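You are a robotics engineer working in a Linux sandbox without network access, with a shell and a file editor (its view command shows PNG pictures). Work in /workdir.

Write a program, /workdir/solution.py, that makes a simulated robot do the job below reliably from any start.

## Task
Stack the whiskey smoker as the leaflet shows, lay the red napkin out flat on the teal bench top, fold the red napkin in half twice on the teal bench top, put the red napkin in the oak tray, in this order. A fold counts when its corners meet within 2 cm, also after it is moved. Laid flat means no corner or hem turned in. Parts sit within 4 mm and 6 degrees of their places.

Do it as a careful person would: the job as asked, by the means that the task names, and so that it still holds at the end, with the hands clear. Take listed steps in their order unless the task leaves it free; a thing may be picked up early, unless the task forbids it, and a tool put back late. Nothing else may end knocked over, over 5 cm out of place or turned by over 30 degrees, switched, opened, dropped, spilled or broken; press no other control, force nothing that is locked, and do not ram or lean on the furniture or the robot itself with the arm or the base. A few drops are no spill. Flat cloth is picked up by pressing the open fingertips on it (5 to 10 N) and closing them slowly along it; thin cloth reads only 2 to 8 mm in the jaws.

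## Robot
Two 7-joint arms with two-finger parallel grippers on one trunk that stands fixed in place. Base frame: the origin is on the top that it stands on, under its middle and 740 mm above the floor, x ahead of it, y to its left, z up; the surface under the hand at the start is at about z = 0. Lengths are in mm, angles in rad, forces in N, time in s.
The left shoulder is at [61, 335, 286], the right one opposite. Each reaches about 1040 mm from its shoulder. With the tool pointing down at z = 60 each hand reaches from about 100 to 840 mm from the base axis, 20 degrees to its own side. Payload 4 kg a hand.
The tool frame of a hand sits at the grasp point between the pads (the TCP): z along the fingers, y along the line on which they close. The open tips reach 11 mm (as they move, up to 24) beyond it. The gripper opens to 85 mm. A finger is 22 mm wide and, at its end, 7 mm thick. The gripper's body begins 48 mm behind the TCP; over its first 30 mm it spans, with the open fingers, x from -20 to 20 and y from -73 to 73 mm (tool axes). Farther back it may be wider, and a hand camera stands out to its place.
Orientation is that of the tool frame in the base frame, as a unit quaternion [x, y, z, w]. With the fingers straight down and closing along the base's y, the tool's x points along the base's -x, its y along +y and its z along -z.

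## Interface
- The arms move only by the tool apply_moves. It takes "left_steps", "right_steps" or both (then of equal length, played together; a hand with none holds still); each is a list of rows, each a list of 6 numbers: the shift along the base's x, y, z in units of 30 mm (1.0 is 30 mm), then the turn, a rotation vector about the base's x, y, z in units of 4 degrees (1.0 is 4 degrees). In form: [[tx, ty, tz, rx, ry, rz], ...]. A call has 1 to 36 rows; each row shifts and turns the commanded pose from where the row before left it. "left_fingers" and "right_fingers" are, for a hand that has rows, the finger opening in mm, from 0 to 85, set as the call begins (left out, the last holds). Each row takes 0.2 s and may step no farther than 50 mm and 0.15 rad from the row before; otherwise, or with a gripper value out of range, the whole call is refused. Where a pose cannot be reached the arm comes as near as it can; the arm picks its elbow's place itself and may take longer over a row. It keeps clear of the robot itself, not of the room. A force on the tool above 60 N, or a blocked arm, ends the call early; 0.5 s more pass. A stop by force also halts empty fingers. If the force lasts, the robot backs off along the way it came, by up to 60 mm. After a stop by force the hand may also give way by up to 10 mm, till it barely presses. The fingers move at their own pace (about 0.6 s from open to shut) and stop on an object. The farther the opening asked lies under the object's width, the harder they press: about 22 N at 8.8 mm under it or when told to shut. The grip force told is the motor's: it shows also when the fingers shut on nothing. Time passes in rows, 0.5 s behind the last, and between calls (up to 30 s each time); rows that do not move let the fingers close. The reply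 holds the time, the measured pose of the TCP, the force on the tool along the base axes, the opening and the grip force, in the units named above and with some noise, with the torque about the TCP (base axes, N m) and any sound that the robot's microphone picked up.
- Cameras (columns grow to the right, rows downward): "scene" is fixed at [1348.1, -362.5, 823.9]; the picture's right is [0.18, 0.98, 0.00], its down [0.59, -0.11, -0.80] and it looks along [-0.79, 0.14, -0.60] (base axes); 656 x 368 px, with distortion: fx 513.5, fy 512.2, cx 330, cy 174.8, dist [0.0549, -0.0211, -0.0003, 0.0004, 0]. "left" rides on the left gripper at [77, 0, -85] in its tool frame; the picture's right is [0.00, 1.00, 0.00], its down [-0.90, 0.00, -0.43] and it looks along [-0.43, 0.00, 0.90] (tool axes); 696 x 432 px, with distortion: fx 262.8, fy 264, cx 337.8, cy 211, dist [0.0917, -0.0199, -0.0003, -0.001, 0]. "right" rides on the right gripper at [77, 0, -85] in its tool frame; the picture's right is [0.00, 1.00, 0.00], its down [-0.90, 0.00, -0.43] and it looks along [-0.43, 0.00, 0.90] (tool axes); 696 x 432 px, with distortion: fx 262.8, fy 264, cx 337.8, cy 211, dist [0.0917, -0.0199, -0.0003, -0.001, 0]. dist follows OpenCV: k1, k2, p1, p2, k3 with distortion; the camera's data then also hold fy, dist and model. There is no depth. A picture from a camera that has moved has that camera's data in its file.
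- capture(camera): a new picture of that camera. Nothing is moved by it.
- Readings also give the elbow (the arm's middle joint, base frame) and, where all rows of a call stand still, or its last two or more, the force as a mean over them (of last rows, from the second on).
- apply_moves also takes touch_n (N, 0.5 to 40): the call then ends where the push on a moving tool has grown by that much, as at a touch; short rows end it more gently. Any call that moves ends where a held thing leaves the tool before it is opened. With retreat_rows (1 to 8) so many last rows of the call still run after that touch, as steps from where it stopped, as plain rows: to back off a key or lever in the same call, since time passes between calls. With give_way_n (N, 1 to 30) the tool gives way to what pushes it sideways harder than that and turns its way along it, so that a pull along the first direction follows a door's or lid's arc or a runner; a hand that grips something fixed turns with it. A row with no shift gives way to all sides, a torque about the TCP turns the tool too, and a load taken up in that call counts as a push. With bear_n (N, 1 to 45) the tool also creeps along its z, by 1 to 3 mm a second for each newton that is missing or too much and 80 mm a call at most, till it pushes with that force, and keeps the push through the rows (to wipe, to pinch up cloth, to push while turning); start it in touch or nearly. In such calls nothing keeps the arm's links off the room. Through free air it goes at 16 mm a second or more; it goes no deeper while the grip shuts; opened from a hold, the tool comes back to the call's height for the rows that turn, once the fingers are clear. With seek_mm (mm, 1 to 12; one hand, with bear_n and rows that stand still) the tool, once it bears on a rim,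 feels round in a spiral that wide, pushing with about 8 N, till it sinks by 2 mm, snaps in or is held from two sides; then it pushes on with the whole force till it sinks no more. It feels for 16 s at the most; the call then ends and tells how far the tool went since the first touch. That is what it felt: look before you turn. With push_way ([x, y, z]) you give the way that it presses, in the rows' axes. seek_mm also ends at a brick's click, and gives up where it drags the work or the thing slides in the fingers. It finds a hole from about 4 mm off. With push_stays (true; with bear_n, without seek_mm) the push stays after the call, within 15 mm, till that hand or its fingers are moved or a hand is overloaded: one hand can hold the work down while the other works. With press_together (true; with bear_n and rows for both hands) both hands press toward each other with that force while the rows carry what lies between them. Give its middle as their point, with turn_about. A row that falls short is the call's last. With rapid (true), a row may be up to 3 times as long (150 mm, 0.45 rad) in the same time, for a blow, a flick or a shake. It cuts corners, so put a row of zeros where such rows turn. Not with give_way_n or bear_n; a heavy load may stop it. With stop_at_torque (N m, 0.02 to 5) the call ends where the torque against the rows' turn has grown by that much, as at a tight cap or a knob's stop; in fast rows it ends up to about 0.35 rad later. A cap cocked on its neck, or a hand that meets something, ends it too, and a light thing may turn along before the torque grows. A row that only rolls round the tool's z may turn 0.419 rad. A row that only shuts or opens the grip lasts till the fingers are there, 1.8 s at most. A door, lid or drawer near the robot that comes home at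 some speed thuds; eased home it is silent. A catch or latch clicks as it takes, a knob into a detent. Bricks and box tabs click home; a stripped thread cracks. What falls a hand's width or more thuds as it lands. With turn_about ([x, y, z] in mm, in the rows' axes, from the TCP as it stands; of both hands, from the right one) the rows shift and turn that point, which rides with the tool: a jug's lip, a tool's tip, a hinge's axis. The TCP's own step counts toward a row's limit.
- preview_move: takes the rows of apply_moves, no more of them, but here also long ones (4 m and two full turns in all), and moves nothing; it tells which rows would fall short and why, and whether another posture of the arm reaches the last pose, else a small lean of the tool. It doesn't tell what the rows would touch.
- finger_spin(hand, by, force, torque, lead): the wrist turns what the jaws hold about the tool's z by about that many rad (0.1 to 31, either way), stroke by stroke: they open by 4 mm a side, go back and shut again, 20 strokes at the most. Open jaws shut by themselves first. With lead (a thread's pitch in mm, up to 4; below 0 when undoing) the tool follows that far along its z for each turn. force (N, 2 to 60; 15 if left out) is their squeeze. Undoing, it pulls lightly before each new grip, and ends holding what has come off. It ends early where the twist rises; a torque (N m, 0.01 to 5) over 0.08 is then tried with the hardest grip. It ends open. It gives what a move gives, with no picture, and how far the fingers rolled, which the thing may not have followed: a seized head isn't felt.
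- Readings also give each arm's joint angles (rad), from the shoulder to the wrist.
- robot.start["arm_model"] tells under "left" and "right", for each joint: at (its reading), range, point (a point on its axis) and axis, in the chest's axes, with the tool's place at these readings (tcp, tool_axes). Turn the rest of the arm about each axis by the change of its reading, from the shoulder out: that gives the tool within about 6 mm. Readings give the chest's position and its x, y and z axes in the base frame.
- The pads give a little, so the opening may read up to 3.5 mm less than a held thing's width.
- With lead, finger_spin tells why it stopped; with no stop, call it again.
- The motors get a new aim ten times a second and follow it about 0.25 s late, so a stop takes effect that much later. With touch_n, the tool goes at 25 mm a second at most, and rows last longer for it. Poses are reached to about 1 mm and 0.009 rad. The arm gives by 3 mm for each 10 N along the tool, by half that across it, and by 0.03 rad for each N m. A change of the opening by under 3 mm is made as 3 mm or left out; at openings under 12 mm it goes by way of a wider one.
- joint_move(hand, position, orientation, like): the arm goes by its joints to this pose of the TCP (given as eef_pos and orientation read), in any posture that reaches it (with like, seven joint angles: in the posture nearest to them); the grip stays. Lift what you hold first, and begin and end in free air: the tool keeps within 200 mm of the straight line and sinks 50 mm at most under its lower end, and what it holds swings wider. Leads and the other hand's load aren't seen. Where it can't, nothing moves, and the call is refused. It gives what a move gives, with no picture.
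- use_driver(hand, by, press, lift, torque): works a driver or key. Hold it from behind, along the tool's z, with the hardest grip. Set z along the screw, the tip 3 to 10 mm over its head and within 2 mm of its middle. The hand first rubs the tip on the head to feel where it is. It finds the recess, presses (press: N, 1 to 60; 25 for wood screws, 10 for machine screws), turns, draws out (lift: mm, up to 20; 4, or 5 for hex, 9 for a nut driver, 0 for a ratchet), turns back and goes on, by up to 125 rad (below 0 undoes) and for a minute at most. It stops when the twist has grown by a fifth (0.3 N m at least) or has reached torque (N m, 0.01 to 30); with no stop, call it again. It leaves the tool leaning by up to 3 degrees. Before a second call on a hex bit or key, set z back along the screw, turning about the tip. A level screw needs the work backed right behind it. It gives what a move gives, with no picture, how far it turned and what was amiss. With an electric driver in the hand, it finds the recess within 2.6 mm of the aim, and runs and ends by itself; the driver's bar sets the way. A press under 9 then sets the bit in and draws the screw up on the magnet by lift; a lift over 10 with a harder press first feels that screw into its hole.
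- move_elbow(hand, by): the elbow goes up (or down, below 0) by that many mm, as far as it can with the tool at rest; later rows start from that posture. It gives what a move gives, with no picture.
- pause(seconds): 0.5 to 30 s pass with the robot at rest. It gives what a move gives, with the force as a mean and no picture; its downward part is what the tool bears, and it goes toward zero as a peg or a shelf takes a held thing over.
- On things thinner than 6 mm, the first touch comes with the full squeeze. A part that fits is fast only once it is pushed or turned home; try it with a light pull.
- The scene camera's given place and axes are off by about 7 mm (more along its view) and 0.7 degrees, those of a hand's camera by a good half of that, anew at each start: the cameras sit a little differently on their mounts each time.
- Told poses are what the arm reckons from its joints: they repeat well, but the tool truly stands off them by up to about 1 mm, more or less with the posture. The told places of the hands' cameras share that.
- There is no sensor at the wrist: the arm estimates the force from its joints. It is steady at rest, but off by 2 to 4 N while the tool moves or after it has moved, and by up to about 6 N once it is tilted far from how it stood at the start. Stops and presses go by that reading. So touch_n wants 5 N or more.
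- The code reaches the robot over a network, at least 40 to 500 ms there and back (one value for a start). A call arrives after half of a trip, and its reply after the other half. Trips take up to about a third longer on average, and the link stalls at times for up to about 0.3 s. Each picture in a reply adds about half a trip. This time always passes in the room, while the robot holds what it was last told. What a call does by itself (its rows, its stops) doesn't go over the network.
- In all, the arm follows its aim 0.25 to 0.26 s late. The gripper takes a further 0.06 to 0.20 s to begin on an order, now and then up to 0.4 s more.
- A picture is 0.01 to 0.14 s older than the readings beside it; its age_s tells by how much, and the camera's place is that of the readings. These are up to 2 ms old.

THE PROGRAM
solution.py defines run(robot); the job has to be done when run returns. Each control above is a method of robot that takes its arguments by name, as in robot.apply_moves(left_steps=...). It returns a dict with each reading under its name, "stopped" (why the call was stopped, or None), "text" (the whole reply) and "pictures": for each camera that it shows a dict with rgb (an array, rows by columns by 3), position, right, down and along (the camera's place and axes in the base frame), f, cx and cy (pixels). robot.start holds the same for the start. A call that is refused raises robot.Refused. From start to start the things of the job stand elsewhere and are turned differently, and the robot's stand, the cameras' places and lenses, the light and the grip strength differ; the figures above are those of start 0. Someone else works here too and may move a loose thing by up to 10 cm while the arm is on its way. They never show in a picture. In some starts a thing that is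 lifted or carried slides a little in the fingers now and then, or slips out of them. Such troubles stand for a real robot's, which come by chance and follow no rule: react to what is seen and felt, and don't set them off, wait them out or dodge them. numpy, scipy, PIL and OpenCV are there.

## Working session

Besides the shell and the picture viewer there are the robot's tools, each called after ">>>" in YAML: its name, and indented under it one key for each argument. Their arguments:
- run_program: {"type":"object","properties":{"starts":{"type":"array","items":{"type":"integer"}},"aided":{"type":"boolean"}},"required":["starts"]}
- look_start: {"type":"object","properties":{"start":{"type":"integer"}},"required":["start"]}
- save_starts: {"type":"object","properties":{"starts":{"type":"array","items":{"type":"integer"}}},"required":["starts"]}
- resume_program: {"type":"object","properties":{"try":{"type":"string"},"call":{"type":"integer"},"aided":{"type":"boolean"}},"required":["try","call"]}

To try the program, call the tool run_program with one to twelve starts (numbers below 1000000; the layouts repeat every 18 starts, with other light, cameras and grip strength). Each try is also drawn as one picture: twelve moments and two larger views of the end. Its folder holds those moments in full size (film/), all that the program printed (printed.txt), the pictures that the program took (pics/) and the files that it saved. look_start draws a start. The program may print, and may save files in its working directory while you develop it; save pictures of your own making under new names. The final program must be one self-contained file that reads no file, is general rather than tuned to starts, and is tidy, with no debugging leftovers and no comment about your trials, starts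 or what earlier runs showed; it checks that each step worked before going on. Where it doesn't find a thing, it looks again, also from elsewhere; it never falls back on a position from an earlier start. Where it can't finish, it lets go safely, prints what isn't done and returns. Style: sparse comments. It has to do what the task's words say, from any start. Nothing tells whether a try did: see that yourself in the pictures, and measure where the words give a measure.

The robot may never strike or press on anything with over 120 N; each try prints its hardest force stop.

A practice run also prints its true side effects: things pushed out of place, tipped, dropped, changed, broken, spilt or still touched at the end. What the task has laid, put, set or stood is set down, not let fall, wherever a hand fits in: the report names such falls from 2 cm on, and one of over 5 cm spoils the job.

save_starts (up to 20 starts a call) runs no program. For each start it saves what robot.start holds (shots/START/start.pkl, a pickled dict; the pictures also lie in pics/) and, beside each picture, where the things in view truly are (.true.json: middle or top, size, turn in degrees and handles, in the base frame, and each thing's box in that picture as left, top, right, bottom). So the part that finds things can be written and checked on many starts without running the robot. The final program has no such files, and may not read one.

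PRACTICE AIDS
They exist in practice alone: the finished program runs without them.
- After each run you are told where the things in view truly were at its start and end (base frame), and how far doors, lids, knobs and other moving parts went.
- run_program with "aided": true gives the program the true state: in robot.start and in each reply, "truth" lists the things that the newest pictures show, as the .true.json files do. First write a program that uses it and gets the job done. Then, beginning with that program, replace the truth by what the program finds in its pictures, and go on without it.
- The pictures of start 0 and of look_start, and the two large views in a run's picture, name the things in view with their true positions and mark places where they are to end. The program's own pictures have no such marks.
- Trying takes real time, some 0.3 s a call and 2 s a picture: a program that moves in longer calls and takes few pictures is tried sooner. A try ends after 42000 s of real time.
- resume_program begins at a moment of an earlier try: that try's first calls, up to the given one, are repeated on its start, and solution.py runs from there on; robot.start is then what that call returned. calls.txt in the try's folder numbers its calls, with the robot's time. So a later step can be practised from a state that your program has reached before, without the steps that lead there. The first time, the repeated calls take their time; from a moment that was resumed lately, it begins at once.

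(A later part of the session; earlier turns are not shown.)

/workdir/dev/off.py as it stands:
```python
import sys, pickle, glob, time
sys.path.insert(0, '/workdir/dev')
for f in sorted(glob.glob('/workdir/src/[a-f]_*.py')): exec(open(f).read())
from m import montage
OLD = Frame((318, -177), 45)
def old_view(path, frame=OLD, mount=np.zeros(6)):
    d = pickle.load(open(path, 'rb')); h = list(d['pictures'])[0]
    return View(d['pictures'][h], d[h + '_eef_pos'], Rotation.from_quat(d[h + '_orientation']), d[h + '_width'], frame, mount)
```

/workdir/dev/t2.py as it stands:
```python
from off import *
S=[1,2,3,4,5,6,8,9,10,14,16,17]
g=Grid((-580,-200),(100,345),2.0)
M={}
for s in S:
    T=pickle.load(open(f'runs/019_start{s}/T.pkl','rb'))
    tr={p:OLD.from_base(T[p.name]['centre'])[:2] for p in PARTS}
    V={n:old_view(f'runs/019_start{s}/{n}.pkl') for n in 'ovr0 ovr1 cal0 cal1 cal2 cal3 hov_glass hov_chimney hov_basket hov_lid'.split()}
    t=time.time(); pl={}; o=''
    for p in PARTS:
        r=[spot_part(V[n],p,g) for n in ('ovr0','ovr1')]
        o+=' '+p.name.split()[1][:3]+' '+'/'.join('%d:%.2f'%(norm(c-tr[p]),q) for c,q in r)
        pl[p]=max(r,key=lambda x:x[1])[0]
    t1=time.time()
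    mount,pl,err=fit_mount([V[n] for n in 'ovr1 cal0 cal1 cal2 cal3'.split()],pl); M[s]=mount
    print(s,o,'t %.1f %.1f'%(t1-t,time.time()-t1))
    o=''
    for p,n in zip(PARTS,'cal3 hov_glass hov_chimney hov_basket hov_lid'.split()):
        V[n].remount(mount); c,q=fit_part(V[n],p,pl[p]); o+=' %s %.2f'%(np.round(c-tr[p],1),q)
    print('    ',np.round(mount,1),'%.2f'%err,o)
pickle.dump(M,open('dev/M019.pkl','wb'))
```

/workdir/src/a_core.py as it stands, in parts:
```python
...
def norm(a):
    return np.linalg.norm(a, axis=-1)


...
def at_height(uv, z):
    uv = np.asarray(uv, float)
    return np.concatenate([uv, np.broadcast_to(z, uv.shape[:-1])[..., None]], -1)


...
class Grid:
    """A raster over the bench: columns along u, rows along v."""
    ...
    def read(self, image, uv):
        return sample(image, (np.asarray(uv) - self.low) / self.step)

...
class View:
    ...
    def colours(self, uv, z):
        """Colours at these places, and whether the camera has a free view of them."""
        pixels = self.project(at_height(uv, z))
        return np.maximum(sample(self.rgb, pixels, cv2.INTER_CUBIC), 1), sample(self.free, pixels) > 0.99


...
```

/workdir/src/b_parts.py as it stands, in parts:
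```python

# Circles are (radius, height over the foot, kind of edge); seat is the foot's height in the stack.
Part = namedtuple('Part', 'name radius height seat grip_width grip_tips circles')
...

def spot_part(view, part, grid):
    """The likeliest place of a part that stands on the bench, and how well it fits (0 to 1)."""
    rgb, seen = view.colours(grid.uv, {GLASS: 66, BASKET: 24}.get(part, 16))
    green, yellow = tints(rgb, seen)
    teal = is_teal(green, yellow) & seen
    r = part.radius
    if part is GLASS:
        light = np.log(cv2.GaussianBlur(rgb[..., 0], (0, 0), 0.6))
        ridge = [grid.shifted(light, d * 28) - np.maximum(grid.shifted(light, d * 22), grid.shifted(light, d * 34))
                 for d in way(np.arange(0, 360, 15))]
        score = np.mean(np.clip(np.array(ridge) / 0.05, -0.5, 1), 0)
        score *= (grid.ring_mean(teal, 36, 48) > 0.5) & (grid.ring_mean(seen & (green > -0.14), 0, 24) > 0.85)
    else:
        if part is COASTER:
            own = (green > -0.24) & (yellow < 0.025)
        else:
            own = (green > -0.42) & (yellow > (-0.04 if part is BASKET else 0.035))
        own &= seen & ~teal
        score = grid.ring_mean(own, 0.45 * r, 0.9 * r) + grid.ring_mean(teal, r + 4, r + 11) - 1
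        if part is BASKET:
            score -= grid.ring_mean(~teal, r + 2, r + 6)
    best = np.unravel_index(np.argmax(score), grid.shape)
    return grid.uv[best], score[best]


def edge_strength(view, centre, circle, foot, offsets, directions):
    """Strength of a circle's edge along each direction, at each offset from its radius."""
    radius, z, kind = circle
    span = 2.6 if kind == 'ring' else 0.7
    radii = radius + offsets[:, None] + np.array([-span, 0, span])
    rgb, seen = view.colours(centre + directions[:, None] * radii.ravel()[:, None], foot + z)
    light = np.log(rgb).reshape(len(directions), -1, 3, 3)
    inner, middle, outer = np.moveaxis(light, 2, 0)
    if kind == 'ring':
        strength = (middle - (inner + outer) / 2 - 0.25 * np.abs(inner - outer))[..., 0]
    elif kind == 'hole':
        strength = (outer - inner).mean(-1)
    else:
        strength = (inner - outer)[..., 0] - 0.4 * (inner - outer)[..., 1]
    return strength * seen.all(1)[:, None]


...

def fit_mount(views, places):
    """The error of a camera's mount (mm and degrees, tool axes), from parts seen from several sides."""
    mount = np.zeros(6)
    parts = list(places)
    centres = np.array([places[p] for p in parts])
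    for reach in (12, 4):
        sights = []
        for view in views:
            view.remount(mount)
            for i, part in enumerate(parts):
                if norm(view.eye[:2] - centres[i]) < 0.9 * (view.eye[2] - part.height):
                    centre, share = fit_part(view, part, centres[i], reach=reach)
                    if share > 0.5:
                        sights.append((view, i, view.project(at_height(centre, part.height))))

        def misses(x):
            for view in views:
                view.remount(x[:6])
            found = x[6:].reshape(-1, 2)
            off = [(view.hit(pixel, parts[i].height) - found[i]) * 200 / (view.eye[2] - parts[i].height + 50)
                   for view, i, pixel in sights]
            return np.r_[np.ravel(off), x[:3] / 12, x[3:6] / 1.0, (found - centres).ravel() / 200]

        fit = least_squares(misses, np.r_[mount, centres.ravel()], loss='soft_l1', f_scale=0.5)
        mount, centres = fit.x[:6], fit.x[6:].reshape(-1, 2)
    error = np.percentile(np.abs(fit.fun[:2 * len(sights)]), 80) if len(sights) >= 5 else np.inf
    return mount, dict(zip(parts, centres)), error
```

View /workdir/view/a.png

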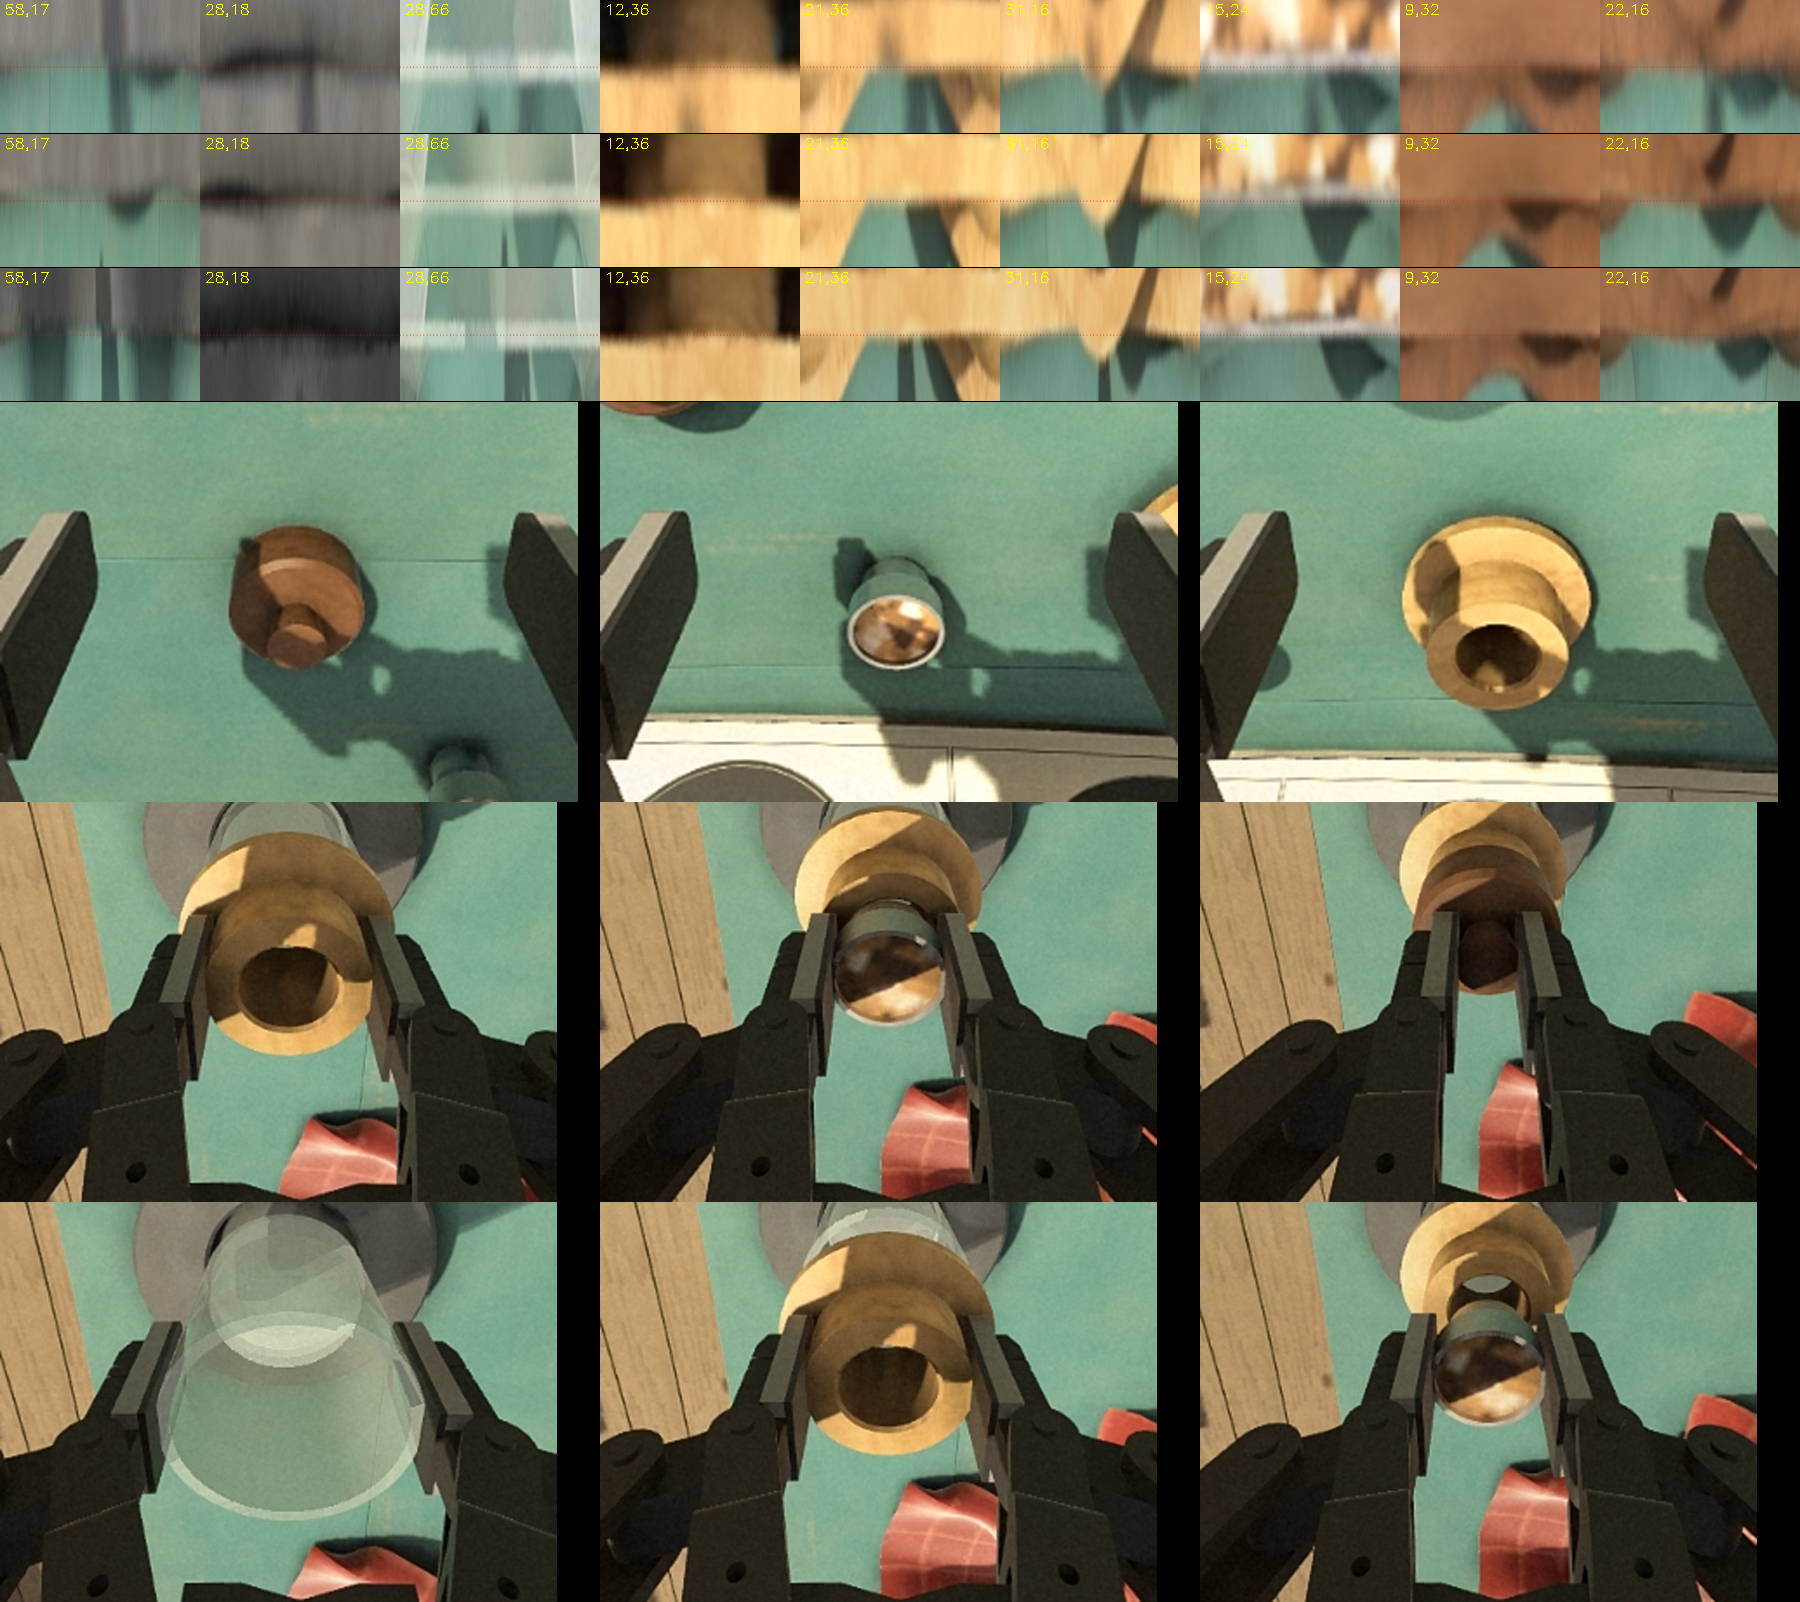

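```bash
cd /workdir; python3 - <<'E'
s=open('src/b_parts.py').read()
a=s.index('# Circles are'); b=s.index('def spot_part')
s=s[:a]+'''# An edge is a circle on top of a wall; seat is the height of the part's foot in the stack.
Edge = namedtuple('Edge', 'kind radius top bottom')
Part = namedtuple('Part', 'name radius height seat grip_width grip_tips edges')
COASTER = Part('slate coaster', 58, 18, 0, 0, 0, (Edge('rim', 58, 16, 0), Edge('hole', 28.2, 18, 18)))
GLASS = Part('tasting glass', 30, 66, 11, 58, 30, (Edge('ring', 28, 66, 66),))
CHIMNEY = Part('smoker chimney', 31, 36, 69, 42, 18,
               (Edge('hole', 12.5, 36, 36), Edge('rim', 21, 36, 36), Edge('rim', 31, 14, 8)))
BASKET = Part('chip basket', 15, 24, 91, 30, 15.5, (Edge('rim', 15, 24, 24),))
LID = Part('smoker lid', 22, 32, 105, 18, 20, (Edge('rim', 9, 32, 32), Edge('rim', 22, 15, 0)))
PARTS = (COASTER, GLASS, CHIMNEY, BASKET, LID)


'''+s[b:]
a=s.index('def edge_strength'); b=s.index('def fit_mount')
s=s[:a]+'''def edge_strength(view, centre, edge, heights, directions, offsets):
    """Strength of an edge along each direction, at each offset from its radius."""
    span = 2.6 if edge.kind == 'ring' else 0.7
    radii = edge.radius + offsets[:, None] + np.array([-span, 0, span])
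    rgb, seen = view.colours(centre + directions[:, None] * radii.ravel()[:, None], heights[:, None])
    inner, middle, outer = np.moveaxis(np.log(rgb).reshape(len(directions), len(offsets), 3, 3), 2, 0)
    step = outer - inner
    if edge.kind == 'ring':
        strength = (middle - (inner + outer) / 2 - 0.25 * np.abs(step))[..., 0]
    elif edge.kind == 'hole':
        strength = step.mean(-1)
    else:
        strength = norm(step @ np.array([[1.5, -1.5, 0], [0, 0.7, -0.7], [0.25, 0.1, 0]]).T)
    return strength * seen.all(1)[:, None]


def fit_part(view, part, guess, foot=0.0, reach=6.0, scales=(1.0,)):
    """The exact place of a part near guess, and the share of its edges that agree."""
    around = way(np.arange(0, 360, 5))
    centre, eye = np.array(guess, float), view.eye
    for span, step in ((reach, 0.5), (2.0, 0.25)):
        offsets = np.arange(-1.5 * span - 6, 1.5 * span + 6.01, 0.25)
        rays, radii, strengths = [], [], []
        for edge in part.edges:
            points = centre + around * edge.radius
            heights = foot + np.where(((eye[:2] - points) * around).sum(1) > 0, edge.bottom, edge.top)
            shown = np.ones(len(around), bool)
            for other in part.edges:
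                if other.top > edge.top + 3:
                    rise = (foot + other.top - heights) / (eye[2] - heights)
                    shown &= norm(points + (eye[:2] - points) * rise[:, None] - centre) > other.radius + 2
            rays.append(around[shown])
            radii.append(np.full(shown.sum(), edge.radius))
            strengths.append(edge_strength(view, centre, edge, heights[shown], around[shown], offsets))
        rays, radii, strengths = np.concatenate(rays), np.concatenate(radii), np.concatenate(strengths)
        rows = np.arange(len(rays))
        votes = strengths / (np.abs(strengths).max(1, keepdims=True) + 0.04)
        shifts = Grid((-span, -span), (span + 0.01, span + 0.01), step).uv.reshape(-1, 2)
        trials = np.concatenate([at_height(shifts, scale - 1) for scale in scales])
        slopes = np.c_[rays, radii]
        index = np.int32(np.round((trials @ slopes.T - offsets[0]) / 0.25))
        best = trials[np.argmax(votes[rows, index].sum(1))]
        start, centre = centre, centre + best[:2]
    peaks = np.where(np.abs(offsets - (slopes @ best)[:, None]) <= 1.5, strengths, -1).argmax(1)
    before, top, after = (strengths[rows, peaks + k] for k in (-1, 0, 1))
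    good = (top > 0.025) & (top >= before) & (top >= after)
    if good.sum() < 12:
        return centre, 0.0
    found = offsets[peaks] + 0.125 * (before - after) / np.minimum(before - 2 * top + after, -1e-6)
    fit = least_squares(lambda x: np.r_[slopes[good] @ x - found[good], 10 * (x[2] - best[2])], best,
                        loss='cauchy', f_scale=0.4)
    return start + fit.x[:2], np.sum(np.abs(fit.fun[:-1]) < 0.8) / len(rays)


'''+s[b:]
s=s.replace('''    for reach in (12, 4):
        sights = []''','''    for rough in (True, False):
        sights = []''').replace('''                    centre, share = fit_part(view, part, centres[i], reach=reach)
''','''                    if rough:
                        guess = spot_part(view, part, Grid(centres[i] - part.radius - 50,
                                                           centres[i] + part.radius + 50, 2.0))[0]
                        centre, share = fit_part(view, part, guess, reach=10, scales=np.arange(0.92, 1.09, 0.02))
                    else:
                        centre, share = fit_part(view, part, centres[i], reach=3)
''')
open('src/b_parts.py','w').write(s)
E
python3 dev/t2.py | grep '^  '
```

```text
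     [-5.4  1.8  3.7 -0.2 -0.1  0.1] 0.07  [0.  0.3] 0.69 [ 0.2 -0.3] 0.88 [-0.2 -0.9] 0.94 [ 0.5 -0.3] 0.85 [ 0.3 -0.3] 0.82
     [-0.  0. -0. -0. -0. -0.] inf  [0.1 3.3] 0.80 [0.6 3.3] 1.00 [-0.3  2.9] 0.80 [19.3 23.3] 0.40 [0.2 3.6] 0.77
     [  1.2  -1.2 -12.2  -0.1  -0.2  -0.1] 0.22  [-0.   0.9] 0.71 [-0.4  0. ] 1.00 [-0.2  0.1] 0.77 [ 0.3 -0.7] 1.00 [-0.3  0.5] 0.85
     [-6.1  3.2  0.3 -0.1 -0.2 -0.1] 0.06  [-0.1 -0.3] 0.76 [-0.8 -1.1] 0.96 [ 0.  -1.5] 0.66 [-0.3 -0.6] 0.99 [-0.6 -0.6] 0.81
     [ 1.7 -3.3 -1.1  0.   0.  -0.1] 0.19  [ 0.3 -0.5] 0.90 [ 0.5 -1.8] 1.00 [ 1.9 -1.6] 0.78 [ 1.5 -2. ] 0.96 [ 1.5 -1.5] 0.73
     [-0.9 -0.9 -5.4 -0.1 -0.1  0.3] 0.08  [-0.7 -0.3] 0.81 [-0.8 -0.5] 0.99 [ 0.8 -0.9] 0.84 [-0.5 -0.9] 0.89 [-0.6 -0.3] 0.85
     [-1.6  0.2 -4.7 -0.1 -0.1 -0. ] 0.08  [-0.7  0.1] 0.76 [-0.   0.3] 1.00 [ 0.1 -0.8] 0.73 [-0.4 -0.3] 0.86 [ 0.2 -0.1] 0.74
     [ 1.1  5.3 -2.2  0.1  0.  -0. ] 0.11  [-0.2  0. ] 0.80 [ 0.3 -0.5] 1.00 [-0.7 -0.8] 0.78 [-0.1 -0.5] 0.93 [ 0.2 -0.8] 0.71
     [-2.3  0.6  2.8 -0.  -0.   0.1] 0.08  [ 1.1 -1.3] 0.76 [ 0.1 -0.1] 0.44 [-7.  -9.9] 0.00 [-6.7 -9.7] 0.00 [-7.1 -9.5] 0.00
     [-1.2  0.1  4.7 -0.1  0.2  0.1] 0.12  [-0.6 -0.4] 0.70 [-0.5 -0.9] 0.96 [-0.5 -0.8] 0.73 [-0.3 -0.5] 0.71 [-0.9 -0.2] 0.65
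     [ 3.3  1.2 -3.2 -0.   0.2 -0. ] 0.07  [-0.6 -0.7] 0.83 [-0.2 -1.1] 0.99 [-0.1 -2.1] 0.82 [-0.2 -1.2] 0.89 [-0.1 -1. ] 0.64
     [ 2.3  2.  -0.2  0.2  0.   0.3] 0.11  [-0.  -0.4] 0.82 [-0.3 -0.9] 0.99 [-0.1 -0.8] 0.85 [ 0.7 -0.6] 1.00 [0.  0.2] 0.81
```

```bash
cd /workdir; python3 - <<'E'
s=open('src/b_parts.py').read()
s=s.replace('''                        guess = spot_part(view, part, Grid(centres[i] - part.radius - 50,
                                                           centres[i] + part.radius + 50, 2.0))[0]
                        centre, share = fit_part(view, part, guess, reach=10, scales=np.arange(0.92, 1.09, 0.02))
''','''                        around = Grid(centres[i] - part.radius - 50, centres[i] + part.radius + 50, 2.0)
                        guess, score = spot_part(view, part, around)
                        if score < 0.55 or norm(guess - centres[i]) > 35:
                            continue
                        centre, share = fit_part(view, part, guess, reach=10, scales=np.arange(0.92, 1.09, 0.02))
''').replace("x[:3] / 12, x[3:6] / 1.0","x[:3] / 25, x[3:6] / 2")
s=s.replace("loss='soft_l1', f_scale=0.5)","loss='soft_l1', f_scale=0.3, x_scale='jac')")
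open('src/b_parts.py','w').write(s)
E
python3 dev/t2.py | grep '^  '
```

```text
     [-5.6  1.5  4.5 -0.3 -0.1  0.2] 0.05  [-0.1  0.3] 0.83 [ 0.6 -0.2] 0.90 [-0.1 -0.8] 0.95 [ 0.7 -0.2] 0.83 [ 0.4 -0.3] 0.81
     [-4.7  0.1  0.4 -0.   0.2 -0.1] 0.09  [-0.3 -0.1] 0.81 [ 0.3 -0.3] 0.99 [-0.7 -0.6] 0.79 [-0.2 -0.4] 0.94 [-0.1  0. ] 0.79
     [  1.7  -1.2 -13.2  -0.   -0.2  -0.1] 0.17  [0.  0.8] 0.74 [-0.5 -0. ] 1.00 [-0.2  0.1] 0.76 [ 0.2 -0.7] 0.78 [-0.3  0.5] 0.85
     [-6.4  3.1 -0.  -0.1 -0.1 -0. ] 0.04  [-0.  -0.3] 0.76 [-0.8 -1.2] 0.94 [ 0.1 -1.5] 0.65 [-0.3 -0.6] 0.99 [-0.5 -0.6] 0.80
     [ 2.1 -3.4 -1.7  0.1 -0.  -0.2] 0.16  [ 0.3 -0.5] 0.92 [ 0.5 -1.8] 1.00 [ 1.9 -1.6] 0.75 [ 1.5 -2. ] 0.93 [ 1.5 -1.5] 0.74
     [-0.9 -1.1 -5.8 -0.1 -0.1  0.4] 0.06  [-0.6 -0.3] 0.81 [-0.7 -0.6] 1.00 [ 0.9 -0.9] 0.84 [-0.4 -0.9] 0.90 [-0.5 -0.3] 0.86
     [-1.3  0.  -4.6 -0.1 -0.1 -0.1] 0.06  [-0.7  0.1] 0.74 [-0.   0.5] 1.00 [ 0.1 -0.7] 0.71 [-0.5 -0.2] 0.83 [0.2 0. ] 0.74
     [ 1.3  6.1 -2.9  0.3  0.1 -0. ] 0.09  [-0.3  0. ] 0.82 [ 0.1 -0.6] 1.00 [-0.8 -0.9] 0.78 [-0.2 -0.5] 0.89 [-0.1 -0.9] 0.72
     [-2.6  0.7  3.2 -0.  -0.   0.2] 0.03  [ 1.3 -1.3] 0.76 [ 0.8 -0.8] 0.43 [-6.7 -9.8] 0.00 [-6.2 -9.8] 0.00 [-6.9 -9.4] 0.00
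     [-1.8 -0.5  5.7 -0.3  0.3  0.1] 0.08  [-0.6 -0.3] 0.72 [-0.3 -0.8] 0.96 [-0.3 -1. ] 0.79 [-0.3 -0.4] 0.71 [-0.8 -0.2] 0.65
     [ 3.3  1.3 -4.  -0.   0.3  0. ] 0.07  [-0.7 -0.7] 0.83 [-0.2 -1.2] 0.97 [-0.2 -2.3] 0.81 [-0.2 -1.2] 0.90 [-0.1 -1.1] 0.69
     [ 2.4  2.4 -0.3  0.3  0.   0.3] 0.06  [-0.2 -0.4] 0.83 [-0.5 -0.9] 0.99 [-0.3 -0.8] 0.84 [ 0.5 -0.6] 1.00 [-0.2  0.3] 0.80
```

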